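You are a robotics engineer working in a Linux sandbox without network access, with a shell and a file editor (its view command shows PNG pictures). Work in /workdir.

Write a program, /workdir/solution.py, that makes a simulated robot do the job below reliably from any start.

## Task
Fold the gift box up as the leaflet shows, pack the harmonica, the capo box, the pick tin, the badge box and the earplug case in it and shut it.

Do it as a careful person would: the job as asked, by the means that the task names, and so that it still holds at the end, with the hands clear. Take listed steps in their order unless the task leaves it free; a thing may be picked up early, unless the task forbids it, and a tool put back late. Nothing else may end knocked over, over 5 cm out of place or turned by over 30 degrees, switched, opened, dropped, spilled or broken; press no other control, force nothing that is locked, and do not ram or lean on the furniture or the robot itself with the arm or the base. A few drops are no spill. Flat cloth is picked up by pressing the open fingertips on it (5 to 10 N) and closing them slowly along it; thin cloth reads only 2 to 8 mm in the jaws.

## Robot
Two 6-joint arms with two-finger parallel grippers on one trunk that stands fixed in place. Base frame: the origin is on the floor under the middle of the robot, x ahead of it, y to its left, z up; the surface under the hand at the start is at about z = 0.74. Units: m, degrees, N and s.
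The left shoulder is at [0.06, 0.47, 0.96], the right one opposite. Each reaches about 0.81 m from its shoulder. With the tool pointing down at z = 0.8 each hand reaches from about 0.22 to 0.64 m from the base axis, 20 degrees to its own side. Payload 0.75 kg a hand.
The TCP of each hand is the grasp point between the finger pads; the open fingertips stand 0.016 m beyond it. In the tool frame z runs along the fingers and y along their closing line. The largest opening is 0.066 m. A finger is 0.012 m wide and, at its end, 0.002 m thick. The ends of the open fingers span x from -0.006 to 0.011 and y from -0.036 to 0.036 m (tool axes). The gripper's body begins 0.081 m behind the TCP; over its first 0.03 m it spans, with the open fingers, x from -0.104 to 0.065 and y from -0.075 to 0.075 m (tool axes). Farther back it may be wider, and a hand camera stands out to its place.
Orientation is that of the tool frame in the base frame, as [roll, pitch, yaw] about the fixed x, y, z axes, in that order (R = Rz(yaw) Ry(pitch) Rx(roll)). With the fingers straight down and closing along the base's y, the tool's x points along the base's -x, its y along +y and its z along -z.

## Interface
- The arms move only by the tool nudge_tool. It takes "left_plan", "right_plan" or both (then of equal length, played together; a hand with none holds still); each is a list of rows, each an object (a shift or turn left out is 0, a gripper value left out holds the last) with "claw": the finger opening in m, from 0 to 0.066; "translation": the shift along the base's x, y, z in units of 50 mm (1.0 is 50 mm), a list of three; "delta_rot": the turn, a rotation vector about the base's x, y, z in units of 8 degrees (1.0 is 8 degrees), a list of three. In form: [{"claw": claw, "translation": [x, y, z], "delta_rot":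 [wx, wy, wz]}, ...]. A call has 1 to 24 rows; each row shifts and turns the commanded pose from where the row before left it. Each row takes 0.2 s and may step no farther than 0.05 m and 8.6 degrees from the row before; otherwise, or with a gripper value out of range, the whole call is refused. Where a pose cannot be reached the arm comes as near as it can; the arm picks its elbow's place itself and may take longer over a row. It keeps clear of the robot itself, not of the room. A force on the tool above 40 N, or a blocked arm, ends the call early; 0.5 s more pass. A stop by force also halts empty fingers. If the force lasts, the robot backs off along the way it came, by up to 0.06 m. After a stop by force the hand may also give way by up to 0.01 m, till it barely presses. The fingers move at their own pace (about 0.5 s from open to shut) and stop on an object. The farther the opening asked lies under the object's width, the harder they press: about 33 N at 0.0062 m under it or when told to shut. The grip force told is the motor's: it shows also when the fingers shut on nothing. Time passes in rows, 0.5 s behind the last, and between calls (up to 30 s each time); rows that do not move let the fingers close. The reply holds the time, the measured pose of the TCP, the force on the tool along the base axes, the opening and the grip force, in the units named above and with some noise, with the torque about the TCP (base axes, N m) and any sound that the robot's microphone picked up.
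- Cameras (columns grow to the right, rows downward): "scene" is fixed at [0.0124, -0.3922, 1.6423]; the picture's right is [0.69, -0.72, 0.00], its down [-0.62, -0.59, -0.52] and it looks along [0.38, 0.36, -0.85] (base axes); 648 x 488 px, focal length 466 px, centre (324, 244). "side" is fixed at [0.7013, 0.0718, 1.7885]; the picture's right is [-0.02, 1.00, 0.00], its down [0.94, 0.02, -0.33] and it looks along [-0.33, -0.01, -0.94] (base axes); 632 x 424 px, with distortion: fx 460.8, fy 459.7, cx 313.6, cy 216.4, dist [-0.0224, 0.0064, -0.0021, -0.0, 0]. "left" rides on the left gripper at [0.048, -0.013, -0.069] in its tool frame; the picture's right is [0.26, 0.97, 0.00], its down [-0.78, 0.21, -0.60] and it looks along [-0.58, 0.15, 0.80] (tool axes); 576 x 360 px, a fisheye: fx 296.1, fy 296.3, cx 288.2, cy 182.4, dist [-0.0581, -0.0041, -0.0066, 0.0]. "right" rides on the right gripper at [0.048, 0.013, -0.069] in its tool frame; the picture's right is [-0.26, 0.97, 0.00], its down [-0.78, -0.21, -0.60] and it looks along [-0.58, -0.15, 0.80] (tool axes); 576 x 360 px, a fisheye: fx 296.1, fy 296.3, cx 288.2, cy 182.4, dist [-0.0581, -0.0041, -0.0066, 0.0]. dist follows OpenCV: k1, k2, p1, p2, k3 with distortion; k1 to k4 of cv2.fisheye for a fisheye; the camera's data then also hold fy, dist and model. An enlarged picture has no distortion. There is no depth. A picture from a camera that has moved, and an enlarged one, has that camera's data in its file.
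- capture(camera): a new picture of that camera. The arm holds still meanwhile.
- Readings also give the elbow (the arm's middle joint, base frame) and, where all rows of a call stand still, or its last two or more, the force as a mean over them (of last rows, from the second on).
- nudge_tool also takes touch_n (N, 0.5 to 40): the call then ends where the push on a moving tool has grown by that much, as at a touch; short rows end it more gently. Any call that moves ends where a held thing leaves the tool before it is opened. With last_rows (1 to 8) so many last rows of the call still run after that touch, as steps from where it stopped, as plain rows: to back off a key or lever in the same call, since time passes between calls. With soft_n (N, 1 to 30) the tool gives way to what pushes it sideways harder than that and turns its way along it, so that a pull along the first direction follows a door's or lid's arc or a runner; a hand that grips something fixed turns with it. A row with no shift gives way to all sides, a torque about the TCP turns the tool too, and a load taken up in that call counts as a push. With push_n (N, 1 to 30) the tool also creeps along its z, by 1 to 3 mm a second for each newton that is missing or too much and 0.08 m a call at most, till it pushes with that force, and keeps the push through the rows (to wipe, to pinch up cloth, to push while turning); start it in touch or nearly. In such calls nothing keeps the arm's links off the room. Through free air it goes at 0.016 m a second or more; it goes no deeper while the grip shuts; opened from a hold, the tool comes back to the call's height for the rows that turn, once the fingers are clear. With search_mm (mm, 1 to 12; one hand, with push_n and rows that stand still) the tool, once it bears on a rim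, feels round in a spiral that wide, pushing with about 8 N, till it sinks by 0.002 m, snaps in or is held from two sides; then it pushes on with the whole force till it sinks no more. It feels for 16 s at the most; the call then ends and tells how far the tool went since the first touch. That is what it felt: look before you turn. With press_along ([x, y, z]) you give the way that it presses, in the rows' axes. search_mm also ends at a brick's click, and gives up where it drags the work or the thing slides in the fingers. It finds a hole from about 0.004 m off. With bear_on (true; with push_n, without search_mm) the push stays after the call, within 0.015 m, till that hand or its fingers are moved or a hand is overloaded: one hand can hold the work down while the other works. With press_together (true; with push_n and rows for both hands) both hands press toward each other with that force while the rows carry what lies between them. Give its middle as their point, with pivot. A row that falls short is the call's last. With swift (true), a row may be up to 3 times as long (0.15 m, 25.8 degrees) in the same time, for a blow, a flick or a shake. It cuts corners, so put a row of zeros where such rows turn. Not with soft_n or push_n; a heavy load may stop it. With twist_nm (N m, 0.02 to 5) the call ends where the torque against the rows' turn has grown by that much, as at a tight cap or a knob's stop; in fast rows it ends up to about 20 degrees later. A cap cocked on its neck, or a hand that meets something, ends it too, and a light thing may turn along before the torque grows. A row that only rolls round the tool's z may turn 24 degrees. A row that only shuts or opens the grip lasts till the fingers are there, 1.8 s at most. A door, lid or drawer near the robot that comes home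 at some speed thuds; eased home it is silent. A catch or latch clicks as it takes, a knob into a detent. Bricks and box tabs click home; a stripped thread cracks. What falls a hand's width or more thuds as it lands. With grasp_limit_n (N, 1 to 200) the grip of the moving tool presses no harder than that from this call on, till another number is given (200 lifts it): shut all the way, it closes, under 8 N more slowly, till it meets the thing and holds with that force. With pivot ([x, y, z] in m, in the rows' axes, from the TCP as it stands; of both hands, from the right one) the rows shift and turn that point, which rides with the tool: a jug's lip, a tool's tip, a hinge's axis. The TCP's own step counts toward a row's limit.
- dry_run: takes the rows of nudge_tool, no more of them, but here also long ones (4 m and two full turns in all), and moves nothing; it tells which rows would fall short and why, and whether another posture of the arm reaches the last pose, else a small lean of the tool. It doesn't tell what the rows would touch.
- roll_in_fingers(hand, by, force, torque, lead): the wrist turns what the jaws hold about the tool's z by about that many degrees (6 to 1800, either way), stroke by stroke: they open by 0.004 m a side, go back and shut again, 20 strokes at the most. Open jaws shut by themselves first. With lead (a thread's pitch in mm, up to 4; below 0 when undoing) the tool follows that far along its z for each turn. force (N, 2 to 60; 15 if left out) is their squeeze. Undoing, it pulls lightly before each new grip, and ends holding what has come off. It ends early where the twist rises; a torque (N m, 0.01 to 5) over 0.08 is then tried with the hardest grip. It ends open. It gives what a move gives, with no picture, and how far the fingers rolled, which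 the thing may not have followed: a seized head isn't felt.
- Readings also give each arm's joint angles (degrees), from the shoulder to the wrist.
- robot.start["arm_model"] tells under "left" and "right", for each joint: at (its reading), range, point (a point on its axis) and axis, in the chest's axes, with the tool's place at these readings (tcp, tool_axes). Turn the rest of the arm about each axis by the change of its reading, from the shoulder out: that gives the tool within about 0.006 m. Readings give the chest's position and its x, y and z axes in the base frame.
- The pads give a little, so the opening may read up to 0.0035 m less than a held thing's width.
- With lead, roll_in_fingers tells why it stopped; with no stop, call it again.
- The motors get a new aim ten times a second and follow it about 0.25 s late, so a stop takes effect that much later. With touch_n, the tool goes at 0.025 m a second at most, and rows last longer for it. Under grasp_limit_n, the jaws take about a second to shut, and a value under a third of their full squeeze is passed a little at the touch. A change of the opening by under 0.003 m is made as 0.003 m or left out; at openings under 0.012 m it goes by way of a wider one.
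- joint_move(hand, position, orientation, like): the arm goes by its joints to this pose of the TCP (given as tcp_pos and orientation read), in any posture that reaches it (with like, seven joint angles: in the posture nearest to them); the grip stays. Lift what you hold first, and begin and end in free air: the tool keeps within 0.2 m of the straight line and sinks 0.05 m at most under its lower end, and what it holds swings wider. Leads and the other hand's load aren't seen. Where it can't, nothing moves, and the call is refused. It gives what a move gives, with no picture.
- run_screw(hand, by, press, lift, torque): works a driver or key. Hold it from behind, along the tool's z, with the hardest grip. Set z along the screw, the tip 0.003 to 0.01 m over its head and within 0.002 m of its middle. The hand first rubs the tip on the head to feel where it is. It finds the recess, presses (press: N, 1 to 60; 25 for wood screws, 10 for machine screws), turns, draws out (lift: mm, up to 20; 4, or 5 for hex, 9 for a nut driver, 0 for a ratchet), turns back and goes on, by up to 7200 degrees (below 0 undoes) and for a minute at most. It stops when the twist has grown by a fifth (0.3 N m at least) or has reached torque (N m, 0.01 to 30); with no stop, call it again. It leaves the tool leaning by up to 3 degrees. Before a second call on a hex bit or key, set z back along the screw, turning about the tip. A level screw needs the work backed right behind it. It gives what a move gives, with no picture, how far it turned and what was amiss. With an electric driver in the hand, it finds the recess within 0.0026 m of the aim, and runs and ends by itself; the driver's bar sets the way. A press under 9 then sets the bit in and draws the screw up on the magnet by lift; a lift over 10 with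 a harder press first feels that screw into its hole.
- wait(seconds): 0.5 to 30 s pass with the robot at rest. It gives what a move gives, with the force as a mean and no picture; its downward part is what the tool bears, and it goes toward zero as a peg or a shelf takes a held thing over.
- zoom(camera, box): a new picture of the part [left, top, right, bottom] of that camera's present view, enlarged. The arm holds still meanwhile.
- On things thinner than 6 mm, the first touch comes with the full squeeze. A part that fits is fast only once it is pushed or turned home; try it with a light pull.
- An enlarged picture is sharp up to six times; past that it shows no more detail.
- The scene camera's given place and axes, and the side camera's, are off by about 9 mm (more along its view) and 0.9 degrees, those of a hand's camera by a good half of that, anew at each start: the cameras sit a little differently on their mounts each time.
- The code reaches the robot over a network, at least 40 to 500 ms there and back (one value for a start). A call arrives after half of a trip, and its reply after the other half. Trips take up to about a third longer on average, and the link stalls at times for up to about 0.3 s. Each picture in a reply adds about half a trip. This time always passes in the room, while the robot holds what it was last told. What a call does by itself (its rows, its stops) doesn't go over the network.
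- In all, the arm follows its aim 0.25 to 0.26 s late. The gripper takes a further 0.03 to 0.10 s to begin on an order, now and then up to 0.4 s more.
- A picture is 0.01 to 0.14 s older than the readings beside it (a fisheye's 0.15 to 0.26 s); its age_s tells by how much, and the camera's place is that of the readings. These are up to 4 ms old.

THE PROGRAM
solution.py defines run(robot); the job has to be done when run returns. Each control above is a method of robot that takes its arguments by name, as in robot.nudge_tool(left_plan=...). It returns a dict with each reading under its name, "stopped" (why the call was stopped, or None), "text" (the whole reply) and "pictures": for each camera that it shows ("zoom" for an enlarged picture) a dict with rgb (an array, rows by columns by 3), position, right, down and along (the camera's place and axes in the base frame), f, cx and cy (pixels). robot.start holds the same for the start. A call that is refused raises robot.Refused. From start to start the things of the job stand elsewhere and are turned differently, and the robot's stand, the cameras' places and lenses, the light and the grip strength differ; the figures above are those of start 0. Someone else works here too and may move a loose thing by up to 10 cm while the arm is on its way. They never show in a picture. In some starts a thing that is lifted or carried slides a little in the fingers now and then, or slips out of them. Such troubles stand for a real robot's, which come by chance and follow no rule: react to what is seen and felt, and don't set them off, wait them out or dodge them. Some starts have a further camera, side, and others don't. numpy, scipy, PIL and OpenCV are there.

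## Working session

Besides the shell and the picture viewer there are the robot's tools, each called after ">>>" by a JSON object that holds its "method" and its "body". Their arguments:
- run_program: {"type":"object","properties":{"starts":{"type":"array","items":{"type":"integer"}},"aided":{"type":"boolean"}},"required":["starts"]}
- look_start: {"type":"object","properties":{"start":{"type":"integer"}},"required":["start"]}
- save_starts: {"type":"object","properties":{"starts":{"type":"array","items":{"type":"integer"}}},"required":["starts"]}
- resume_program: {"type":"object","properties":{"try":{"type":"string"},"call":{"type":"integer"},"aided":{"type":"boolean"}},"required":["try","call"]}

Start 0 reads:
time: 0.0
left_tcp_pos: [0.34, 0.1007, 1.0381]
left_orientation: [179.5, -0.4, 179.8]
left_contact_force: [0.2, 0.6, 0.4]
left_torque: [-0.04, 0.0, 0.0]
left_finger_gap: 0.066
left_grasp_force: 0.0
left_joint angles: [52.8, 21.7, 0.0, 64.3, 0.0, 94.7, 52.6]
left_elbow: [0.161, 0.3369, 1.217]
right_tcp_pos: [0.3886, -0.2421, 1.0259]
right_orientation: [-179.5, -0.5, -180.0]
right_contact_force: [0.6, 0.1, -1.0]
right_torque: [0.04, -0.09, -0.02]
right_finger_gap: 0.066
right_grasp_force: 0.1
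right_joint angles: [34.8, 8.5, 0.0, 85.7, -0.1, 86.5, 34.7]
right_elbow: [0.145, -0.411, 1.248]
chest position: [-0.0, -0.0001, 0.9598]
chest axes: [[1.0, -0.0004, 0.0], [0.0004, 1.0, 0.0], [0.0, 0.0, 1.0]]
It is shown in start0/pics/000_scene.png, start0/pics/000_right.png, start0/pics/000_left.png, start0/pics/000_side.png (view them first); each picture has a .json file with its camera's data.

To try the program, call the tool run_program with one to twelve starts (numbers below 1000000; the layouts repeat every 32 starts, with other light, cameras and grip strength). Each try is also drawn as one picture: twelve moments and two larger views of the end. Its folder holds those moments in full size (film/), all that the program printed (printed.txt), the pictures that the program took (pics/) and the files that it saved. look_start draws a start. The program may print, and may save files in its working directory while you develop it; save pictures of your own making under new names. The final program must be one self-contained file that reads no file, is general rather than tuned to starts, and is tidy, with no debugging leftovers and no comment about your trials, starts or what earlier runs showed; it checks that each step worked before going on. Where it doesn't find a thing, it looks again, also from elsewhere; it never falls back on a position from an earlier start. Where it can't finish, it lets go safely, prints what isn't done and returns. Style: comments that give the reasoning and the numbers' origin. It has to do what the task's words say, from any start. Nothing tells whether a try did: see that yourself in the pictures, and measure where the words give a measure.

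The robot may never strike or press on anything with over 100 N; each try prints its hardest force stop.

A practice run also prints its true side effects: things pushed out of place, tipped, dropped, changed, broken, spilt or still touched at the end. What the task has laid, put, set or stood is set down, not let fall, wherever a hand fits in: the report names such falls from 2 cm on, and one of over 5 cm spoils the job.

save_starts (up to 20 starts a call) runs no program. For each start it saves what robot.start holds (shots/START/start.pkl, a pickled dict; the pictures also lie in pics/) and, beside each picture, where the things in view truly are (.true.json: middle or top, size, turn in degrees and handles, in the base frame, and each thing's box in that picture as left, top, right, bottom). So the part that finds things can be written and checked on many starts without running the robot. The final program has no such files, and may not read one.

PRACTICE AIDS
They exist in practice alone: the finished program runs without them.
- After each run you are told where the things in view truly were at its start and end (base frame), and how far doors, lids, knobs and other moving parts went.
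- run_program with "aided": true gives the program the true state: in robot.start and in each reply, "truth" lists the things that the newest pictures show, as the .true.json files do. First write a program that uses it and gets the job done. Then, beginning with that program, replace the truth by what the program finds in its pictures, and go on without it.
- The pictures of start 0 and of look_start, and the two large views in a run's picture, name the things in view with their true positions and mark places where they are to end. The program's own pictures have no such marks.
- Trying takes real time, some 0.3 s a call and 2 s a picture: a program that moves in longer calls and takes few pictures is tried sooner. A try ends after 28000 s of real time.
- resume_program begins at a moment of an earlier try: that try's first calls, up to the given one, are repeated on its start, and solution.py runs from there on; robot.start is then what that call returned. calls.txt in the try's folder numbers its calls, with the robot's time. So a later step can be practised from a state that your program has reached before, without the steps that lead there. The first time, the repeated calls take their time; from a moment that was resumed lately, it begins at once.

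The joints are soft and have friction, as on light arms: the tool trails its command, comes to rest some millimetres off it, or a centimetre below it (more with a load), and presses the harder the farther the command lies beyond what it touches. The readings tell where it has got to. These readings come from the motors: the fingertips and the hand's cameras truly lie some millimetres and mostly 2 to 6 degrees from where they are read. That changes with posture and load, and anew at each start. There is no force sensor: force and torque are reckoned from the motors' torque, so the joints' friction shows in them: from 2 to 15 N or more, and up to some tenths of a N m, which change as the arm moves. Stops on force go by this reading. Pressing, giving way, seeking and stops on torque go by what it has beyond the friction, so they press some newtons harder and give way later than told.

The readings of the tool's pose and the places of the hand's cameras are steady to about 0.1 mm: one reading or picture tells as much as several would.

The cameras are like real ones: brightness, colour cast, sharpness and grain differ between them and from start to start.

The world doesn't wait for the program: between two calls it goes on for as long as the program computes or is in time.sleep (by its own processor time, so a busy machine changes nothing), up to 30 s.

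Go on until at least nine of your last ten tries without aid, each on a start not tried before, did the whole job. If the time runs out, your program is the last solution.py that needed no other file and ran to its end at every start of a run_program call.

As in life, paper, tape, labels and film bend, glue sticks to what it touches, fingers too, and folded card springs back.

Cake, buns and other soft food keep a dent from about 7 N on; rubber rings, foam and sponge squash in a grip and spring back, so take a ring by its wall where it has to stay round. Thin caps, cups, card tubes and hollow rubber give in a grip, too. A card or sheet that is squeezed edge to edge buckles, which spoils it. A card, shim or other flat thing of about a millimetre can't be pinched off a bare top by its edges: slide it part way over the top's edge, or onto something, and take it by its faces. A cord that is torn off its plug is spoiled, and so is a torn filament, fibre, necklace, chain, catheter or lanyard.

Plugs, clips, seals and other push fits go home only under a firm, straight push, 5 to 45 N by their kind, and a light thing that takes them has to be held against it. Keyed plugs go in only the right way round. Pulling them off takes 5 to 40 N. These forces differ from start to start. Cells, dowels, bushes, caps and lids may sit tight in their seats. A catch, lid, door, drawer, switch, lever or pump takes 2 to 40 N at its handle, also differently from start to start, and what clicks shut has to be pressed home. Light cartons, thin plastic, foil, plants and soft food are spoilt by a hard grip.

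```bash
cd /workdir; ls -laR . | head -60; nproc; free -g; python3 -V; for f in start0/pics/*.json; do echo $f; cat $f; echo; done
```

```text
.:
total 16
drwxr-xr-x  4 agent agent 4096 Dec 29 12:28 .
drwxr-xr-x 22 root  root  4096 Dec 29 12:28 ..
drwxr-xr-x  2 agent agent 4096 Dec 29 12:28 pics
drwxr-xr-x  3 agent agent 4096 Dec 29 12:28 start0

./pics:
total 8
drwxr-xr-x 2 agent agent 4096 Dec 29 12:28 .
drwxr-xr-x 4 agent agent 4096 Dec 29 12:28 ..

./start0:
total 12
drwxr-xr-x 3 agent agent 4096 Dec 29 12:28 .
drwxr-xr-x 4 agent agent 4096 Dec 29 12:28 ..
drwxr-xr-x 2 agent agent 4096 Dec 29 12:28 pics

./start0/pics:
total 1572
drwxr-xr-x 2 agent agent   4096 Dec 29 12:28 .
drwxr-xr-x 3 agent agent   4096 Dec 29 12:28 ..
-rw-r--r-- 1 agent agent    271 Jan  1  1970 000_left.json
-rw-r--r-- 1 agent agent 330407 Jan  1  1970 000_left.png
-rw-r--r-- 1 agent agent    276 Jan  1  1970 000_right.json
-rw-r--r-- 1 agent agent 283439 Jan  1  1970 000_right.png
-rw-r--r-- 1 agent agent    198 Jan  1  1970 000_scene.json
-rw-r--r-- 1 agent agent 519325 Jan  1  1970 000_scene.png
-rw-r--r-- 1 agent agent    274 Jan  1  1970 000_side.json
-rw-r--r-- 1 agent agent 443335 Jan  1  1970 000_side.png
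2
               total        used        free      shared  buff/cache   available
Mem:               3           0           3           0           0           3
Swap:              0           0           0
Python 3.13.15
start0/pics/000_left.json
{"position": [0.2931, 0.088, 1.1073], "right": [-0.2518, 0.9677, 0.0105], "down": [0.7806, 0.1968, 0.5932], "along": [0.5719, 0.1576, -0.805], "f": 296.1, "cx": 288.2, "cy": 182.4, "fy": 296.3, "dist": [-0.0581, -0.0041, -0.0066, 0.0], "model": "fisheye", "age_s": 0.183}
start0/pics/000_right.json
{"position": [0.3418, -0.2287, 1.0955], "right": [0.2569, 0.9664, -0.0098], "down": [0.7812, -0.2017, 0.5908], "along": [0.5689, -0.1594, -0.8068], "f": 296.1, "cx": 288.2, "cy": 182.4, "fy": 296.3, "dist": [-0.0581, -0.0041, -0.0066, 0.0], "model": "fisheye", "age_s": 0.241}
start0/pics/000_scene.json
{"position": [0.0124, -0.3922, 1.6423], "right": [0.6923, -0.7216, 0.0], "down": [-0.6163, -0.5912, -0.5203], "along": [0.3755, 0.3602, -0.854], "f": 466.4, "cx": 324.0, "cy": 244.0, "age_s": 0.065}
start0/pics/000_side.json
{"position": [0.7013, 0.0718, 1.7885], "right": [-0.023, 0.9997, 0.0], "down": [0.9447, 0.0217, -0.3272], "along": [-0.3271, -0.0075, -0.9449], "f": 460.8, "cx": 313.6, "cy": 216.4, "fy": 459.7, "dist": [-0.0224, 0.0064, -0.0021, -0.0, 0], "model": "radial", "age_s": 0.077}
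```

View /workdir/start0/pics/000_scene.png

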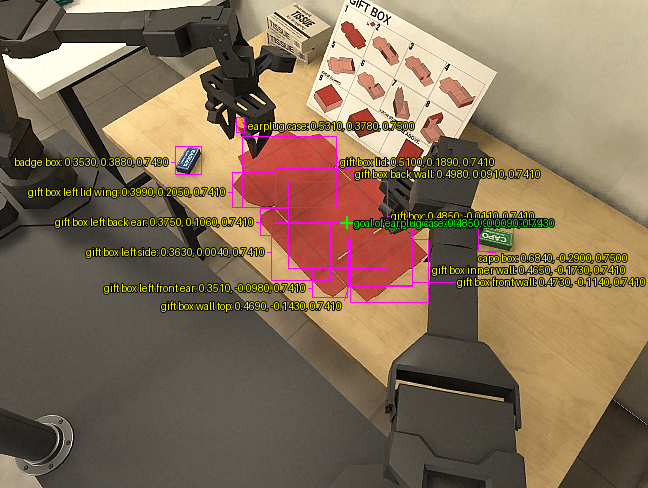

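View /workdir/start0/pics/000_right.png

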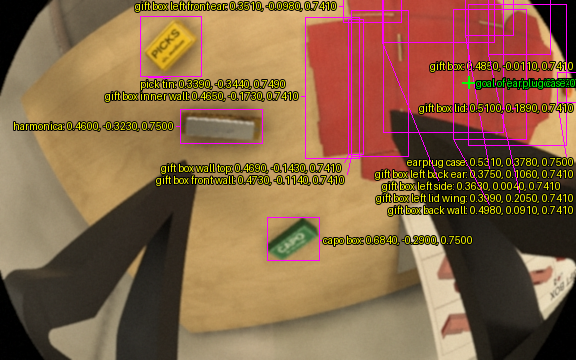

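View /workdir/start0/pics/000_left.png

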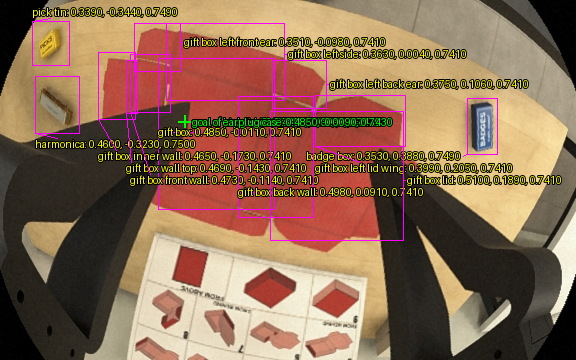

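View /workdir/start0/pics/000_side.png

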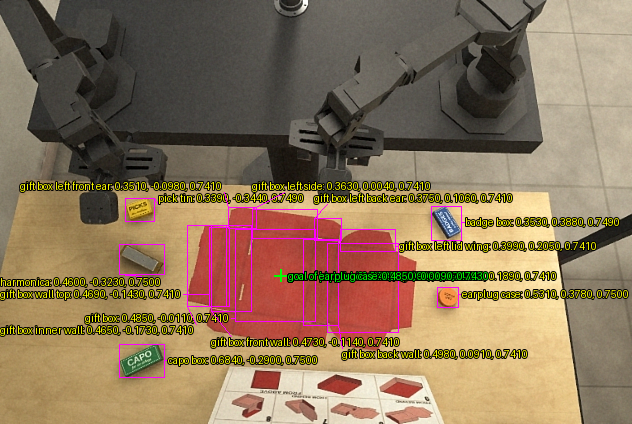

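>>> {"method": "save_starts", "body": {"starts": [0,1,2,3,4,5,6,7,8,9,10,11,12,13,14,15]}}

```text
shots/0: start.pkl, pics/000_scene.true.json, pics/000_right.true.json, pics/000_left.true.json, pics/000_side.true.json
shots/1: start.pkl, pics/000_scene.true.json, pics/000_right.true.json, pics/000_left.true.json, pics/000_side.true.json
shots/2: start.pkl, pics/000_scene.true.json, pics/000_right.true.json, pics/000_left.true.json, pics/000_side.true.json
shots/3: start.pkl, pics/000_scene.true.json, pics/000_right.true.json, pics/000_left.true.json, pics/000_side.true.json
shots/4: start.pkl, pics/000_scene.true.json, pics/000_right.true.json, pics/000_left.true.json, pics/000_side.true.json
shots/5: start.pkl, pics/000_scene.true.json, pics/000_right.true.json, pics/000_left.true.json, pics/000_side.true.json
shots/6: start.pkl, pics/000_scene.true.json, pics/000_right.true.json, pics/000_left.true.json, pics/000_side.true.json
shots/7: start.pkl, pics/000_scene.true.json, pics/000_right.true.json, pics/000_left.true.json, pics/000_side.true.json
shots/8: start.pkl, pics/000_scene.true.json, pics/000_right.true.json, pics/000_left.true.json, pics/000_side.true.json
shots/9: start.pkl, pics/000_scene.true.json, pics/000_right.true.json, pics/000_left.true.json, pics/000_side.true.json
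shots/10: start.pkl, pics/000_scene.true.json, pics/000_right.true.json, pics/000_left.true.json, pics/000_side.true.json
shots/11: start.pkl, pics/000_scene.true.json, pics/000_right.true.json, pics/000_left.true.json, pics/000_side.true.json
shots/12: start.pkl, pics/000_scene.true.json, pics/000_right.true.json, pics/000_left.true.json, pics/000_side.true.json
shots/13: start.pkl, pics/000_scene.true.json, pics/000_right.true.json, pics/000_left.true.json, pics/000_side.true.json
shots/14: start.pkl, pics/000_scene.true.json, pics/000_right.true.json, pics/000_left.true.json, pics/000_side.true.json
shots/15: start.pkl, pics/000_scene.true.json, pics/000_right.true.json, pics/000_left.true.json, pics/000_side.true.json
```

>>> {"method": "save_starts", "body": {"starts": [16,17,18,19,20,21,22,23,24,25,26,27,28,29,30,31]}}

```text
shots/16: start.pkl, pics/000_scene.true.json, pics/000_right.true.json, pics/000_left.true.json, pics/000_side.true.json
shots/17: start.pkl, pics/000_scene.true.json, pics/000_right.true.json, pics/000_left.true.json, pics/000_side.true.json
shots/18: start.pkl, pics/000_scene.true.json, pics/000_right.true.json, pics/000_left.true.json, pics/000_side.true.json
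shots/19: start.pkl, pics/000_scene.true.json, pics/000_right.true.json, pics/000_left.true.json, pics/000_side.true.json
shots/20: start.pkl, pics/000_scene.true.json, pics/000_right.true.json, pics/000_left.true.json, pics/000_side.true.json
shots/21: start.pkl, pics/000_scene.true.json, pics/000_right.true.json, pics/000_left.true.json, pics/000_side.true.json
shots/22: start.pkl, pics/000_scene.true.json, pics/000_right.true.json, pics/000_left.true.json, pics/000_side.true.json
shots/23: start.pkl, pics/000_scene.true.json, pics/000_right.true.json, pics/000_left.true.json, pics/000_side.true.json
shots/24: start.pkl, pics/000_scene.true.json, pics/000_right.true.json, pics/000_left.true.json, pics/000_side.true.json
shots/25: start.pkl, pics/000_scene.true.json, pics/000_right.true.json, pics/000_left.true.json, pics/000_side.true.json
shots/26: start.pkl, pics/000_scene.true.json, pics/000_right.true.json, pics/000_left.true.json, pics/000_side.true.json
shots/27: start.pkl, pics/000_scene.true.json, pics/000_right.true.json, pics/000_left.true.json, pics/000_side.true.json
shots/28: start.pkl, pics/000_scene.true.json, pics/000_right.true.json, pics/000_left.true.json, pics/000_side.true.json
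shots/29: start.pkl, pics/000_scene.true.json, pics/000_right.true.json, pics/000_left.true.json, pics/000_side.true.json
shots/30: start.pkl, pics/000_scene.true.json, pics/000_right.true.json, pics/000_left.true.json, pics/000_side.true.json
shots/31: start.pkl, pics/000_scene.true.json, pics/000_right.true.json, pics/000_left.true.json, pics/000_side.true.json
```

```bash
cd /workdir; ls shots/0 shots/0/pics; cat shots/0/pics/000_side.true.json; python3 -c "
import pickle
d=pickle.load(open('shots/0/start.pkl','rb'))
for k,v in d.items():
    if k=='pictures':
        for c,p in v.items(): print(c,{a:(b.shape if hasattr(b,'shape') and b.ndim>1 else b) for a,b in p.items()})
    else: print(k,':',v)
"; pip list 2>/dev/null
```

```text
shots/0:
pics
start.pkl

shots/0/pics:
000_left.json
000_left.png
000_left.true.json
000_right.json
000_right.png
000_right.true.json
000_scene.json
000_scene.png
000_scene.true.json
000_side.json
000_side.png
000_side.true.json
{"time_s": 0.0, "things": [{"name": "gift box", "centre": [0.485, -0.011, 0.741], "size": [0.193, 0.153, 0.003], "yaw": -7.0, "tilt": 0, "foot_top_z": [0.74, 0.743], "box": [235, 229, 315, 321]}, {"name": "harmonica", "centre": [0.46, -0.323, 0.75], "size": [0.102, 0.027, 0.02], "yaw": -115.0, "tilt": 0, "foot_top_z": [0.74, 0.76], "box": [119, 244, 164, 274]}, {"name": "gift box inside", "top": [0.485, -0.009, 0.743], "size": [0.166, 0.116], "yaw": -7.0}, {"name": "capo box", "centre": [0.684, -0.29, 0.75], "size": [0.082, 0.036, 0.02], "yaw": 118.0, "tilt": 0, "foot_top_z": [0.74, 0.76], "box": [119, 344, 164, 377]}, {"name": "pick tin", "centre": [0.339, -0.344, 0.749], "size": [0.056, 0.04, 0.018], "yaw": 112.0, "tilt": 0, "foot_top_z": [0.74, 0.758], "box": [125, 198, 154, 221]}, {"name": "badge box", "centre":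 [0.353, 0.388, 0.749], "size": [0.072, 0.034, 0.018], "yaw": -152.0, "tilt": 0, "foot_top_z": [0.74, 0.758], "box": [431, 206, 461, 240]}, {"name": "earplug case", "centre": [0.531, 0.378, 0.75], "size": [0.042, 0.042, 0.02], "yaw": -108.0, "tilt": 0, "foot_top_z": [0.74, 0.76], "box": [437, 287, 458, 307]}, {"name": "gift box left back ear", "centre": [0.375, 0.106, 0.741], "handles": [[0.389, 0.127, 0.741]], "moves": "turns", "axis": [0.99, -0.12, 0.0], "pivot": [0.371, 0.077, 0.741], "now": 0.0, "shut_open": [90.0, 0.0], "box": [314, 218, 341, 240]}, {"name": "gift box inner wall", "centre": [0.465, -0.173, 0.741], "handles": [[0.463, -0.191, 0.741]], "moves": "turns", "axis": [-0.99, 0.12, 0.0], "pivot": [0.469, -0.147, 0.741], "now": -0.0, "shut_open": [90.0, 0.0], "box": [187, 225, 226, 306]}, {"name": "gift box wall top", "centre": [0.469, -0.143, 0.741], "moves": "turns", "axis": [-0.99, 0.12, 0.0], "pivot": [0.469, -0.14, 0.741], "now": -0.0, "shut_open": [90.0, 0.0], "box": [209, 227, 229, 306]}, {"name": "gift box left side", "centre": [0.363, 0.004, 0.741], "moves": "turns", "axis": [0.12, 0.99, 0.0], "pivot": [0.389, 0.001, 0.741], "now": 0.0, "shut_open": [90.0, 0.0], "box": [252, 209, 317, 238]}, {"name": "gift box left front ear", "centre": [0.351, -0.098, 0.741], "handles": [[0.358, -0.122, 0.741]], "moves": "turns", "axis": [-0.99, 0.12, 0.0], "pivot": [0.353, -0.069, 0.741], "now": -0.0, "shut_open": [90.0, 0.0], "box": [228, 207, 256, 228]}, {"name": "gift box left lid wing", "centre": [0.399, 0.205, 0.741], "handles": [[0.383, 0.22, 0.741]], "moves": "turns", "axis": [0.12, 0.99, 0.0], "pivot": [0.418, 0.2, 0.741], "now": 0.0, "shut_open": [90.0, 0.0], "box": [340, 229, 395, 251]}, {"name": "gift box front wall", "centre": [0.473, -0.114, 0.741], "moves":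 "turns", "axis": [-0.99, 0.12, 0.0], "pivot": [0.476, -0.087, 0.741], "now": -0.0, "shut_open": [90.0, 0.0], "box": [211, 225, 251, 311]}, {"name": "gift box back wall", "centre": [0.498, 0.091, 0.741], "moves": "turns", "axis": [0.99, -0.12, 0.0], "pivot": [0.494, 0.065, 0.741], "now": -0.0, "shut_open": [90.0, 0.0], "box": [303, 239, 338, 325]}, {"name": "gift box lid", "centre": [0.51, 0.189, 0.741], "moves": "turns", "axis": [0.99, -0.12, 0.0], "pivot": [0.501, 0.117, 0.741], "now": 0.0, "shut_open": [90.0, 0.0], "box": [327, 243, 398, 332]}]}stopped : None
text : time: 0.0
left_tcp_pos: [0.34, 0.1007, 1.0381]
left_orientation: [179.5, -0.4, 179.8]
left_contact_force: [0.2, 0.6, 0.4]
left_torque: [-0.04, 0.0, 0.0]
left_finger_gap: 0.066
left_grasp_force: 0.0
left_joint angles: [52.8, 21.7, 0.0, 64.3, 0.0, 94.7, 52.6]
left_elbow: [0.161, 0.3369, 1.217]
right_tcp_pos: [0.3886, -0.2421, 1.0259]
right_orientation: [-179.5, -0.5, -180.0]
right_contact_force: [0.6, 0.1, -1.0]
right_torque: [0.04, -0.09, -0.02]
right_finger_gap: 0.066
right_grasp_force: 0.1
right_joint angles: [34.8, 8.5, 0.0, 85.7, -0.1, 86.5, 34.7]
right_elbow: [0.145, -0.411, 1.248]
chest position: [-0.0, -0.0001, 0.9598]
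chest axes: [[1.0, -0.0004, 0.0], [0.0004, 1.0, 0.0], [0.0, 0.0, 1.0]]
time : 0.0
left_tcp_pos : [0.34, 0.1007, 1.0381]
left_orientation : [179.5, -0.4, 179.8]
left_contact_force : [0.2, 0.6, 0.4]
left_torque : [-0.04, 0.0, 0.0]
left_finger_gap : 0.066
left_grasp_force : 0.0
left_joint angles : [52.8, 21.7, 0.0, 64.3, 0.0, 94.7, 52.6]
left_elbow : [0.161, 0.3369, 1.217]
right_tcp_pos : [0.3886, -0.2421, 1.0259]
right_orientation : [-179.5, -0.5, -180.0]
right_contact_force : [0.6, 0.1, -1.0]
right_torque : [0.04, -0.09, -0.02]
right_finger_gap : 0.066
right_grasp_force : 0.1
right_joint angles : [34.8, 8.5, 0.0, 85.7, -0.1, 86.5, 34.7]
right_elbow : [0.145, -0.411, 1.248]
chest position : [-0.0, -0.0001, 0.9598]
chest axes : [[1.0, -0.0004, 0.0], [0.0004, 1.0, 0.0], [0.0, 0.0, 1.0]]
scene {'position': array([ 0.0124, -0.3922,  1.6423]), 'right': array([ 0.6923, -0.7216,  0.    ]), 'down': array([-0.6163, -0.5912, -0.5203]), 'along': array([ 0.3755,  0.3602, -0.854 ]), 'f': 466.4, 'cx': 324.0, 'cy': 244.0, 'age_s': 0.065, 'rgb': (488, 648, 3)}
right {'position': array([ 0.3418, -0.2287,  1.0955]), 'right': array([ 0.2569,  0.9664, -0.0098]), 'down': array([ 0.7812, -0.2017,  0.5908]), 'along': array([ 0.5689, -0.1594, -0.8068]), 'f': 296.1, 'cx': 288.2, 'cy': 182.4, 'fy': 296.3, 'dist': array([-0.0581, -0.0041, -0.0066,  0.    ]), 'model': 'fisheye', 'age_s': 0.241, 'rgb': (360, 576, 3)}
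left {'position': array([0.2931, 0.088 , 1.1073]), 'right': array([-0.2518,  0.9677,  0.0105]), 'down': array([0.7806, 0.1968, 0.5932]), 'along': array([ 0.5719,  0.1576, -0.805 ]), 'f': 296.1, 'cx': 288.2, 'cy': 182.4, 'fy': 296.3, 'dist': array([-0.0581, -0.0041, -0.0066,  0.    ]), 'model': 'fisheye', 'age_s': 0.183, 'rgb': (360, 576, 3)}
side {'position': array([0.7013, 0.0718, 1.7885]), 'right': array([-0.023 ,  0.9997,  0.    ]), 'down': array([ 0.9447,  0.0217, -0.3272]), 'along': array([-0.3271, -0.0075, -0.9449]), 'f': 460.8, 'cx': 313.6, 'cy': 216.4, 'fy': 459.7, 'dist': array([-0.0224,  0.0064, -0.0021, -0.    ,  0.    ]), 'model': 'radial', 'age_s': 0.077, 'rgb': (424, 632, 3)}
arm_model : {'left': {'at': [52.82, 21.7, 0.0, 64.27, 0.03, 94.67, 52.63], 'range': [[-175.0, 175.0], [-104.0, 70.0], [0.0, 0.0], [2.0, 178.0], [-175.0, 175.0], [-105.0, 126.0], [-175.0, 175.0]], 'point': [[0.06, 0.47, -0.048], [0.06, 0.47, 0.0], [0.06, 0.47, 0.0], [0.1605, 0.3376, 0.2567], [0.281, 0.1786, 0.2708], [0.3413, 0.0991, 0.2778], [0.3406, 0.1, 0.1731]], 'axis': [[0.0, 0.0, -1.0], [0.7967, 0.6043, 0.0], [0.0, 0.0, 0.0], [0.7967, 0.6043, 0.0], [-0.6028, 0.7948, -0.0703], [0.7968, 0.6043, -0.0005], [0.0072, -0.0086, 0.9999]], 'slides': [False, False, False, False, False, False, False], 'tcp': [0.34, 0.1008, 0.0781], 'tool_axes': [[-1.0, 0.0025, 0.0064], [0.0025, 1.0, 0.0086], [-0.0064, 0.0086, -0.9999]]}, 'right': {'at': [34.8, 8.52, 0.0, 85.74, -0.07, 86.48, 34.72], 'range': [[-175.0, 175.0], [-104.0, 70.0], [0.0, 0.0], [2.0, 178.0], [-175.0, 175.0], [-105.0, 126.0], [-175.0, 175.0]], 'point': [[0.06, -0.47, -0.0481], [0.06, -0.47, 0.0], [0.06, -0.47, 0.0], [0.1449, -0.411, 0.2879], [0.3086, -0.2972, 0.273], [0.3905, -0.2403, 0.2656], [0.3895, -0.2412, 0.1609]], 'axis': [[0.0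, 0.0, 1.0], [-0.5706, 0.8212, 0.0], [0.0, 0.0, 0.0], [-0.5706, 0.8212, 0.0], [0.8189, 0.5691, -0.0742], [-0.5707, 0.8211, -0.0013], [-0.0098, -0.0084, -0.9999]], 'slides': [False, False, False, False, False, False, False], 'tcp': [0.3887, -0.242, 0.0659], 'tool_axes': [[-1.0, -0.0006, 0.009], [-0.0007, 1.0, -0.0084], [-0.009, -0.0084, -0.9999]]}}
```

```bash
cd /workdir; python3 -c "
import numpy, scipy, cv2, PIL; print(numpy.__version__, scipy.__version__, cv2.__version__, PIL.__version__)
try:
    import matplotlib; print('mpl')
except Exception as e: print(e)
"
python3 - <<'E'
import json,glob,pickle
for s in range(32):
    T={}
    for f in glob.glob(f'shots/{s}/pics/*.true.json'):
        for t in json.load(open(f))['things']: T[t['name']]=t
    d=pickle.load(open(f'shots/{s}/start.pkl','rb'))
    b=T['gift box']
    print(s,b['centre'],b['size'],b['yaw'],T['gift box inside']['size'], list(d['pictures']), d['chest position'], d['left_tcp_pos'], d['right_tcp_pos'])
    print('    ',[(n,t['centre'][:2],t['size'],t['yaw']) for n,t in T.items() if not n.startswith('gift')])
E
```

```text
2.3.5 1.16.1 4.12.0 12.3.0
No module named 'matplotlib'
0 [0.485, -0.011, 0.741] [0.193, 0.153, 0.003] -7.0 [0.166, 0.116] ['scene', 'right', 'left', 'side'] [-0.0, -0.0001, 0.9598] [0.34, 0.1007, 1.0381] [0.3886, -0.2421, 1.0259]
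     [('harmonica', [0.46, -0.323], [0.102, 0.027, 0.02], -115.0), ('capo box', [0.684, -0.29], [0.082, 0.036, 0.02], 118.0), ('pick tin', [0.339, -0.344], [0.056, 0.04, 0.018], 112.0), ('badge box', [0.353, 0.388], [0.072, 0.034, 0.018], -152.0), ('earplug case', [0.531, 0.378], [0.042, 0.042, 0.02], -108.0)]
1 [0.45, -0.063, 0.741] [0.193, 0.153, 0.003] 24.0 [0.166, 0.116] ['scene', 'right', 'left', 'side'] [-0.0, -0.0, 0.96] [0.2843, 0.0609, 1.075] [0.3481, -0.2314, 0.9928]
     [('harmonica', [0.62, -0.464], [0.102, 0.027, 0.02], 49.0), ('capo box', [0.476, -0.323], [0.082, 0.036, 0.02], -115.0), ('pick tin', [0.358, -0.316], [0.056, 0.04, 0.018], -62.0), ('badge box', [0.475, 0.312], [0.072, 0.034, 0.018], 176.0), ('earplug case', [0.435, 0.468], [0.042, 0.042, 0.02], 111.0)]
2 [0.372, -0.03, 0.741] [0.193, 0.153, 0.003] 25.0 [0.166, 0.116] ['scene', 'right', 'left', 'side'] [-0.0001, 0.0001, 0.96] [0.331, 0.1271, 0.9986] [0.308, -0.1753, 1.0749]
     [('harmonica', [0.627, -0.292], [0.102, 0.027, 0.02], -75.0), ('capo box', [0.336, -0.299], [0.082, 0.036, 0.02], -93.0), ('pick tin', [0.318, -0.403], [0.056, 0.04, 0.018], 120.0), ('badge box', [0.342, 0.422], [0.072, 0.034, 0.018], 123.0), ('earplug case', [0.528, 0.417], [0.042, 0.042, 0.02], -37.0)]
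3 [0.484, -0.029, 0.741] [0.193, 0.153, 0.003] 18.0 [0.166, 0.116] ['scene', 'right', 'left', 'side'] [-0.0002, -0.0001, 0.96] [0.3405, 0.0984, 1.0321] [0.3653, -0.2034, 0.9747]
     [('harmonica', [0.495, -0.302], [0.102, 0.027, 0.02], -55.0), ('capo box', [0.398, -0.418], [0.082, 0.036, 0.02], 22.0), ('pick tin', [0.613, -0.351], [0.056, 0.04, 0.018], 100.0), ('badge box', [0.614, 0.228], [0.072, 0.034, 0.018], 72.0), ('earplug case', [0.506, 0.372], [0.042, 0.042, 0.02], 63.0)]
4 [0.378, -0.128, 0.741] [0.193, 0.153, 0.003] -26.0 [0.166, 0.116] ['scene', 'right', 'left', 'side'] [0.0, 0.0001, 0.9601] [0.3484, 0.0623, 1.0053] [0.3388, -0.2456, 1.0539]
     [('harmonica', [0.536, -0.409], [0.102, 0.027, 0.02], -62.0), ('capo box', [0.42, -0.364], [0.082, 0.036, 0.02], -171.0), ('pick tin', [0.428, -0.488], [0.056, 0.04, 0.018], -144.0), ('badge box', [0.563, 0.28], [0.072, 0.034, 0.018], -132.0), ('earplug case', [0.4, 0.393], [0.042, 0.042, 0.02], -12.0)]
5 [0.384, -0.014, 0.741] [0.193, 0.153, 0.003] -16.0 [0.166, 0.116] ['scene', 'right', 'left', 'side'] [0.0001, -0.0001, 0.9602] [0.2854, 0.0525, 1.0507] [0.3774, -0.1802, 1.0104]
     [('harmonica', [0.455, -0.48], [0.102, 0.027, 0.02], -107.0), ('capo box', [0.234, -0.354], [0.082, 0.036, 0.02], 21.0), ('pick tin', [0.454, -0.331], [0.056, 0.04, 0.018], 71.0), ('badge box', [0.254, 0.323], [0.072, 0.034, 0.018], -8.0), ('earplug case', [0.374, 0.481], [0.042, 0.042, 0.02], -135.0)]
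6 [0.451, -0.048, 0.741] [0.193, 0.153, 0.003] 21.0 [0.166, 0.116] ['scene', 'right', 'left', 'side'] [0.0001, 0.0, 0.9601] [0.3429, 0.0898, 1.0362] [0.367, -0.2014, 1.0456]
     [('harmonica', [0.626, -0.407], [0.102, 0.027, 0.02], 75.0), ('capo box', [0.347, -0.434], [0.082, 0.036, 0.02], -167.0), ('pick tin', [0.377, -0.326], [0.056, 0.04, 0.018], 72.0), ('badge box', [0.484, 0.384], [0.072, 0.034, 0.018], 90.0), ('earplug case', [0.369, 0.432], [0.042, 0.042, 0.02], 124.0)]
7 [0.367, -0.089, 0.741] [0.193, 0.153, 0.003] -17.0 [0.166, 0.116] ['scene', 'right', 'left', 'side'] [0.0001, 0.0001, 0.96] [0.3445, 0.0813, 1.031] [0.4079, -0.2485, 0.9979]
     [('harmonica', [0.474, -0.416], [0.102, 0.027, 0.02], 119.0), ('capo box', [0.341, -0.36], [0.082, 0.036, 0.02], -19.0), ('pick tin', [0.627, -0.382], [0.056, 0.04, 0.018], 133.0), ('badge box', [0.398, 0.448], [0.072, 0.034, 0.018], 153.0), ('earplug case', [0.513, 0.297], [0.042, 0.042, 0.02], -176.0)]
8 [0.459, -0.139, 0.741] [0.193, 0.153, 0.003] 30.0 [0.166, 0.116] ['scene', 'right', 'left', 'side'] [-0.0001, 0.0002, 0.96] [0.2852, 0.0506, 1.0572] [0.4225, -0.3536, 1.0048]
     [('harmonica', [0.661, -0.405], [0.102, 0.027, 0.02], 68.0), ('capo box', [0.552, -0.407], [0.082, 0.036, 0.02], 35.0), ('pick tin', [0.343, -0.353], [0.056, 0.04, 0.018], 11.0), ('badge box', [0.419, 0.289], [0.072, 0.034, 0.018], 66.0), ('earplug case', [0.572, 0.325], [0.042, 0.042, 0.02], -9.0)]
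9 [0.411, -0.111, 0.741] [0.193, 0.153, 0.003] -8.0 [0.166, 0.116] ['scene', 'right', 'left', 'side'] [0.0001, 0.0002, 0.9599] [0.3492, 0.0598, 1.0075] [0.356, -0.2805, 1.0322]
     [('harmonica', [0.544, -0.308], [0.102, 0.027, 0.02], 162.0), ('capo box', [0.374, -0.378], [0.082, 0.036, 0.02], -110.0), ('pick tin', [0.503, -0.448], [0.056, 0.04, 0.018], -88.0), ('badge box', [0.529, 0.273], [0.072, 0.034, 0.018], 147.0), ('earplug case', [0.423, 0.353], [0.042, 0.042, 0.02], -168.0)]
10 [0.472, -0.04, 0.741] [0.193, 0.153, 0.003] 1.0 [0.166, 0.116] ['scene', 'right', 'left', 'side'] [0.0001, -0.0002, 0.9599] [0.3459, 0.0769, 1.0355] [0.3669, -0.2006, 0.998]
     [('harmonica', [0.608, -0.33], [0.102, 0.027, 0.02], 71.0), ('capo box', [0.488, -0.298], [0.082, 0.036, 0.02], 0.0), ('pick tin', [0.413, -0.428], [0.056, 0.04, 0.018], 99.0), ('badge box', [0.453, 0.371], [0.072, 0.034, 0.018], -154.0), ('earplug case', [0.608, 0.32], [0.042, 0.042, 0.02], 125.0)]
11 [0.341, -0.051, 0.741] [0.193, 0.153, 0.003] 25.0 [0.166, 0.116] ['scene', 'right', 'left', 'side'] [0.0001, 0.0001, 0.9598] [0.3379, 0.1052, 0.9857] [0.3616, -0.2088, 1.056]
     [('harmonica', [0.368, -0.439], [0.102, 0.027, 0.02], 80.0), ('capo box', [0.542, -0.295], [0.082, 0.036, 0.02], -102.0), ('pick tin', [0.255, -0.318], [0.056, 0.04, 0.018], 55.0), ('badge box', [0.381, 0.385], [0.072, 0.034, 0.018], 78.0), ('earplug case', [0.469, 0.343], [0.042, 0.042, 0.02], 127.0)]
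12 [0.396, -0.099, 0.741] [0.193, 0.153, 0.003] 11.0 [0.166, 0.116] ['scene', 'right', 'left', 'side'] [-0.0002, 0.0, 0.96] [0.3512, 0.0464, 1.0084] [0.3404, -0.3202, 1.0737]
     [('harmonica', [0.476, -0.407], [0.102, 0.027, 0.02], 68.0), ('capo box', [0.34, -0.394], [0.082, 0.036, 0.02], 20.0), ('pick tin', [0.629, -0.315], [0.056, 0.04, 0.018], 132.0), ('badge box', [0.506, 0.208], [0.072, 0.034, 0.018], 171.0), ('earplug case', [0.423, 0.266], [0.042, 0.042, 0.02], -167.0)]
13 [0.434, -0.078, 0.741] [0.193, 0.153, 0.003] -12.0 [0.166, 0.116] ['scene', 'right', 'left', 'side'] [-0.0, -0.0, 0.96] [0.2817, 0.0688, 1.0658] [0.4157, -0.3459, 1.0371]
     [('harmonica', [0.407, -0.31], [0.102, 0.027, 0.02], -90.0), ('capo box', [0.509, -0.414], [0.082, 0.036, 0.02], -85.0), ('pick tin', [0.361, -0.427], [0.056, 0.04, 0.018], 152.0), ('badge box', [0.607, 0.318], [0.072, 0.034, 0.018], -131.0), ('earplug case', [0.513, 0.337], [0.042, 0.042, 0.02], -117.0)]
14 [0.45, -0.046, 0.741] [0.193, 0.153, 0.003] 0.0 [0.166, 0.116] ['scene', 'right', 'left', 'side'] [0.0, -0.0001, 0.9601] [0.3471, 0.0719, 1.0295] [0.3982, -0.2542, 1.0361]
     [('harmonica', [0.602, -0.294], [0.102, 0.027, 0.02], 70.0), ('capo box', [0.415, -0.333], [0.082, 0.036, 0.02], -49.0), ('pick tin', [0.323, -0.424], [0.056, 0.04, 0.018], -166.0), ('badge box', [0.508, 0.413], [0.072, 0.034, 0.018], -138.0), ('earplug case', [0.592, 0.328], [0.042, 0.042, 0.02], -113.0)]
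15 [0.375, -0.082, 0.741] [0.193, 0.153, 0.003] -28.0 [0.166, 0.116] ['scene', 'right', 'left', 'side'] [-0.0, 0.0001, 0.9601] [0.3493, 0.0604, 1.0192] [0.4241, -0.3482, 1.0078]
     [('harmonica', [0.345, -0.407], [0.102, 0.027, 0.02], 31.0), ('capo box', [0.364, -0.508], [0.082, 0.036, 0.02], -171.0), ('pick tin', [0.627, -0.275], [0.056, 0.04, 0.018], -29.0), ('badge box', [0.29, 0.407], [0.072, 0.034, 0.018], -104.0), ('earplug case', [0.478, 0.298], [0.042, 0.042, 0.02], -164.0)]
16 [0.462, -0.079, 0.741] [0.193, 0.153, 0.003] 25.0 [0.166, 0.116] ['scene', 'right', 'left', 'side'] [0.0002, -0.0001, 0.9599] [0.2753, 0.0927, 1.0749] [0.4405, -0.2877, 1.0018]
     [('harmonica', [0.668, -0.356], [0.102, 0.027, 0.02], 85.0), ('capo box', [0.523, -0.396], [0.082, 0.036, 0.02], -106.0), ('pick tin', [0.383, -0.327], [0.056, 0.04, 0.018], -124.0), ('badge box', [0.368, 0.432], [0.072, 0.034, 0.018], 126.0), ('earplug case', [0.353, 0.301], [0.042, 0.042, 0.02], -6.0)]
17 [0.504, -0.024, 0.741] [0.193, 0.153, 0.003] 10.0 [0.166, 0.116] ['scene', 'right', 'left', 'side'] [0.0001, -0.0001, 0.9601] [0.3989, 0.1234, 0.9674] [0.3151, -0.163, 1.0482]
     [('harmonica', [0.528, -0.445], [0.102, 0.027, 0.02], -8.0), ('capo box', [0.563, -0.323], [0.082, 0.036, 0.02], 151.0), ('pick tin', [0.418, -0.343], [0.056, 0.04, 0.018], -118.0), ('badge box', [0.428, 0.353], [0.072, 0.034, 0.018], 91.0), ('earplug case', [0.529, 0.364], [0.042, 0.042, 0.02], -85.0)]
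18 [0.376, -0.088, 0.741] [0.193, 0.153, 0.003] 19.0 [0.166, 0.116] ['scene', 'right', 'left', 'side'] [-0.0001, 0.0001, 0.9601] [0.2838, 0.0602, 1.0481] [0.4647, -0.2824, 0.9825]
     [('harmonica', [0.59, -0.317], [0.102, 0.027, 0.02], -15.0), ('capo box', [0.485, -0.391], [0.082, 0.036, 0.02], -85.0), ('pick tin', [0.363, -0.396], [0.056, 0.04, 0.018], 58.0), ('badge box', [0.323, 0.286], [0.072, 0.034, 0.018], 31.0), ('earplug case', [0.518, 0.291], [0.042, 0.042, 0.02], -108.0)]
19 [0.413, -0.071, 0.741] [0.193, 0.153, 0.003] 22.0 [0.166, 0.116] ['scene', 'right', 'left', 'side'] [-0.0001, 0.0001, 0.96] [0.2867, 0.0413, 1.0609] [0.361, -0.2112, 0.9996]
     [('harmonica', [0.429, -0.414], [0.102, 0.027, 0.02], 101.0), ('capo box', [0.536, -0.385], [0.082, 0.036, 0.02], 11.0), ('pick tin', [0.275, -0.324], [0.056, 0.04, 0.018], -169.0), ('badge box', [0.445, 0.287], [0.072, 0.034, 0.018], 43.0), ('earplug case', [0.554, 0.402], [0.042, 0.042, 0.02], -29.0)]
20 [0.398, -0.081, 0.741] [0.193, 0.153, 0.003] 169.0 [0.166, 0.116] ['scene', 'right', 'left', 'side'] [0.0001, -0.0001, 0.9601] [0.3537, 0.0274, 1.02] [0.3734, -0.3757, 1.0709]
     [('harmonica', [0.535, -0.384], [0.102, 0.027, 0.02], -123.0), ('capo box', [0.502, -0.543], [0.082, 0.036, 0.02], -59.0), ('pick tin', [0.335, -0.491], [0.056, 0.04, 0.018], 43.0), ('badge box', [0.404, 0.256], [0.072, 0.034, 0.018], -165.0), ('earplug case', [0.442, 0.389], [0.042, 0.042, 0.02], -57.0)]
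21 [0.465, -0.058, 0.741] [0.193, 0.153, 0.003] 7.0 [0.166, 0.116] ['scene', 'right', 'left', 'side'] [0.0, -0.0, 0.9599] [0.347, 0.0728, 1.0282] [0.4382, -0.2734, 1.016]
     [('harmonica', [0.619, -0.331], [0.102, 0.027, 0.02], 37.0), ('capo box', [0.359, -0.414], [0.082, 0.036, 0.02], 85.0), ('pick tin', [0.452, -0.371], [0.056, 0.04, 0.018], 171.0), ('badge box', [0.494, 0.349], [0.072, 0.034, 0.018], -172.0), ('earplug case', [0.333, 0.372], [0.042, 0.042, 0.02], -48.0)]
22 [0.416, -0.112, 0.741] [0.193, 0.153, 0.003] 22.0 [0.166, 0.116] ['scene', 'right', 'left', 'side'] [-0.0, 0.0001, 0.96] [0.3472, 0.0696, 0.9801] [0.4728, -0.3638, 0.9792]
     [('harmonica', [0.612, -0.356], [0.102, 0.027, 0.02], -111.0), ('capo box', [0.471, -0.4], [0.082, 0.036, 0.02], 64.0), ('pick tin', [0.376, -0.442], [0.056, 0.04, 0.018], 51.0), ('badge box', [0.342, 0.383], [0.072, 0.034, 0.018], 129.0), ('earplug case', [0.573, 0.208], [0.042, 0.042, 0.02], -147.0)]
23 [0.388, -0.06, 0.741] [0.193, 0.153, 0.003] -4.0 [0.166, 0.116] ['scene', 'right', 'left', 'side'] [0.0, -0.0001, 0.9601] [0.2834, 0.0614, 1.069] [0.3713, -0.2716, 1.02]
     [('harmonica', [0.428, -0.369], [0.102, 0.027, 0.02], -20.0), ('capo box', [0.598, -0.346], [0.082, 0.036, 0.02], 98.0), ('pick tin', [0.325, -0.477], [0.056, 0.04, 0.018], 149.0), ('badge box', [0.291, 0.298], [0.072, 0.034, 0.018], 172.0), ('earplug case', [0.473, 0.441], [0.042, 0.042, 0.02], -24.0)]
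24 [0.458, -0.068, 0.741] [0.193, 0.153, 0.003] -13.0 [0.166, 0.116] ['scene', 'right', 'left', 'side'] [-0.0001, 0.0, 0.9601] [0.3461, 0.0767, 1.0107] [0.3773, -0.2507, 1.0345]
     [('harmonica', [0.586, -0.312], [0.102, 0.027, 0.02], 12.0), ('capo box', [0.698, -0.431], [0.082, 0.036, 0.02], 20.0), ('pick tin', [0.484, -0.401], [0.056, 0.04, 0.018], 142.0), ('badge box', [0.471, 0.347], [0.072, 0.034, 0.018], 137.0), ('earplug case', [0.609, 0.317], [0.042, 0.042, 0.02], -131.0)]
25 [0.455, -0.082, 0.741] [0.193, 0.153, 0.003] 16.0 [0.166, 0.116] ['scene', 'right', 'left', 'side'] [0.0, -0.0, 0.9599] [0.3496, 0.0585, 0.9987] [0.3718, -0.1911, 0.9844]
     [('harmonica', [0.554, -0.428], [0.102, 0.027, 0.02], 164.0), ('capo box', [0.62, -0.299], [0.082, 0.036, 0.02], 69.0), ('pick tin', [0.343, -0.365], [0.056, 0.04, 0.018], -143.0), ('badge box', [0.52, 0.363], [0.072, 0.034, 0.018], -142.0), ('earplug case', [0.432, 0.336], [0.042, 0.042, 0.02], 34.0)]
26 [0.417, -0.044, 0.741] [0.193, 0.153, 0.003] 19.0 [0.166, 0.116] ['scene', 'right', 'left', 'side'] [0.0, -0.0001, 0.96] [0.3331, 0.1191, 0.9802] [0.3087, -0.1741, 1.0651]
     [('harmonica', [0.599, -0.434], [0.102, 0.027, 0.02], -175.0), ('capo box', [0.711, -0.323], [0.082, 0.036, 0.02], 78.0), ('pick tin', [0.58, -0.311], [0.056, 0.04, 0.018], -17.0), ('badge box', [0.513, 0.322], [0.072, 0.034, 0.018], -178.0), ('earplug case', [0.439, 0.408], [0.042, 0.042, 0.02], -167.0)]
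27 [0.411, -0.066, 0.741] [0.193, 0.153, 0.003] 33.0 [0.166, 0.116] ['scene', 'right', 'left', 'side'] [0.0001, 0.0001, 0.9601] [0.2744, 0.0952, 1.0556] [0.3711, -0.1932, 1.0258]
     [('harmonica', [0.563, -0.311], [0.102, 0.027, 0.02], -14.0), ('capo box', [0.395, -0.326], [0.082, 0.036, 0.02], -6.0), ('pick tin', [0.529, -0.435], [0.056, 0.04, 0.018], 33.0), ('badge box', [0.44, 0.342], [0.072, 0.034, 0.018], 139.0), ('earplug case', [0.352, 0.359], [0.042, 0.042, 0.02], 100.0)]
28 [0.415, -0.124, 0.741] [0.193, 0.153, 0.003] -17.0 [0.166, 0.116] ['scene', 'right', 'left', 'side'] [0.0002, 0.0001, 0.96] [0.3441, 0.0849, 1.0256] [0.3766, -0.3309, 1.0409]
     [('harmonica', [0.531, -0.472], [0.102, 0.027, 0.02], -47.0), ('capo box', [0.637, -0.341], [0.082, 0.036, 0.02], 156.0), ('pick tin', [0.404, -0.469], [0.056, 0.04, 0.018], -122.0), ('badge box', [0.506, 0.269], [0.072, 0.034, 0.018], -89.0), ('earplug case', [0.606, 0.331], [0.042, 0.042, 0.02], -171.0)]
29 [0.4, 0.004, 0.741] [0.193, 0.153, 0.003] -8.0 [0.166, 0.116] ['scene', 'right', 'left', 'side'] [-0.0001, -0.0001, 0.9599] [0.2777, 0.0846, 1.0697] [0.4695, -0.2901, 0.9761]
     [('harmonica', [0.412, -0.401], [0.102, 0.027, 0.02], 76.0), ('capo box', [0.317, -0.36], [0.082, 0.036, 0.02], -115.0), ('pick tin', [0.483, -0.325], [0.056, 0.04, 0.018], -179.0), ('badge box', [0.356, 0.376], [0.072, 0.034, 0.018], -138.0), ('earplug case', [0.47, 0.495], [0.042, 0.042, 0.02], 77.0)]
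30 [0.458, 0.116, 0.741] [0.193, 0.153, 0.003] 177.0 [0.166, 0.116] ['scene', 'right', 'left', 'side'] [0.0001, 0.0001, 0.9599] [0.3248, 0.1411, 0.9968] [0.3803, -0.1733, 1.0022]
     [('harmonica', [0.637, -0.349], [0.102, 0.027, 0.02], 158.0), ('capo box', [0.428, -0.397], [0.082, 0.036, 0.02], -171.0), ('pick tin', [0.506, -0.28], [0.056, 0.04, 0.018], -166.0), ('badge box', [0.36, 0.41], [0.072, 0.034, 0.018], 125.0), ('earplug case', [0.622, 0.3], [0.042, 0.042, 0.02], -144.0)]
31 [0.467, -0.041, 0.741] [0.193, 0.153, 0.003] 10.0 [0.166, 0.116] ['scene', 'right', 'left', 'side'] [0.0, -0.0, 0.9601] [0.3456, 0.0766, 1.0339] [0.3045, -0.1815, 1.0726]
     [('harmonica', [0.667, -0.312], [0.102, 0.027, 0.02], -120.0), ('capo box', [0.568, -0.341], [0.082, 0.036, 0.02], 63.0), ('pick tin', [0.388, -0.323], [0.056, 0.04, 0.018], -87.0), ('badge box', [0.418, 0.356], [0.072, 0.034, 0.018], 161.0), ('earplug case', [0.672, 0.319], [0.042, 0.042, 0.02], 12.0)]
```

```bash
cd /workdir; mkdir -p tmp; python3 - <<'E'
from PIL import Image
for c in ['scene','side']:
    W=Image.new('RGB',(4*486,4*366))
    for i in range(16):
        im=Image.open(f'shots/{i}/pics/000_{c}.png'); im=im.resize((486,366))
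        W.paste(im,((i%4)*486,(i//4)*366))
    W.save(f'tmp/m_{c}.png')
E
```

```text
(no output)
```

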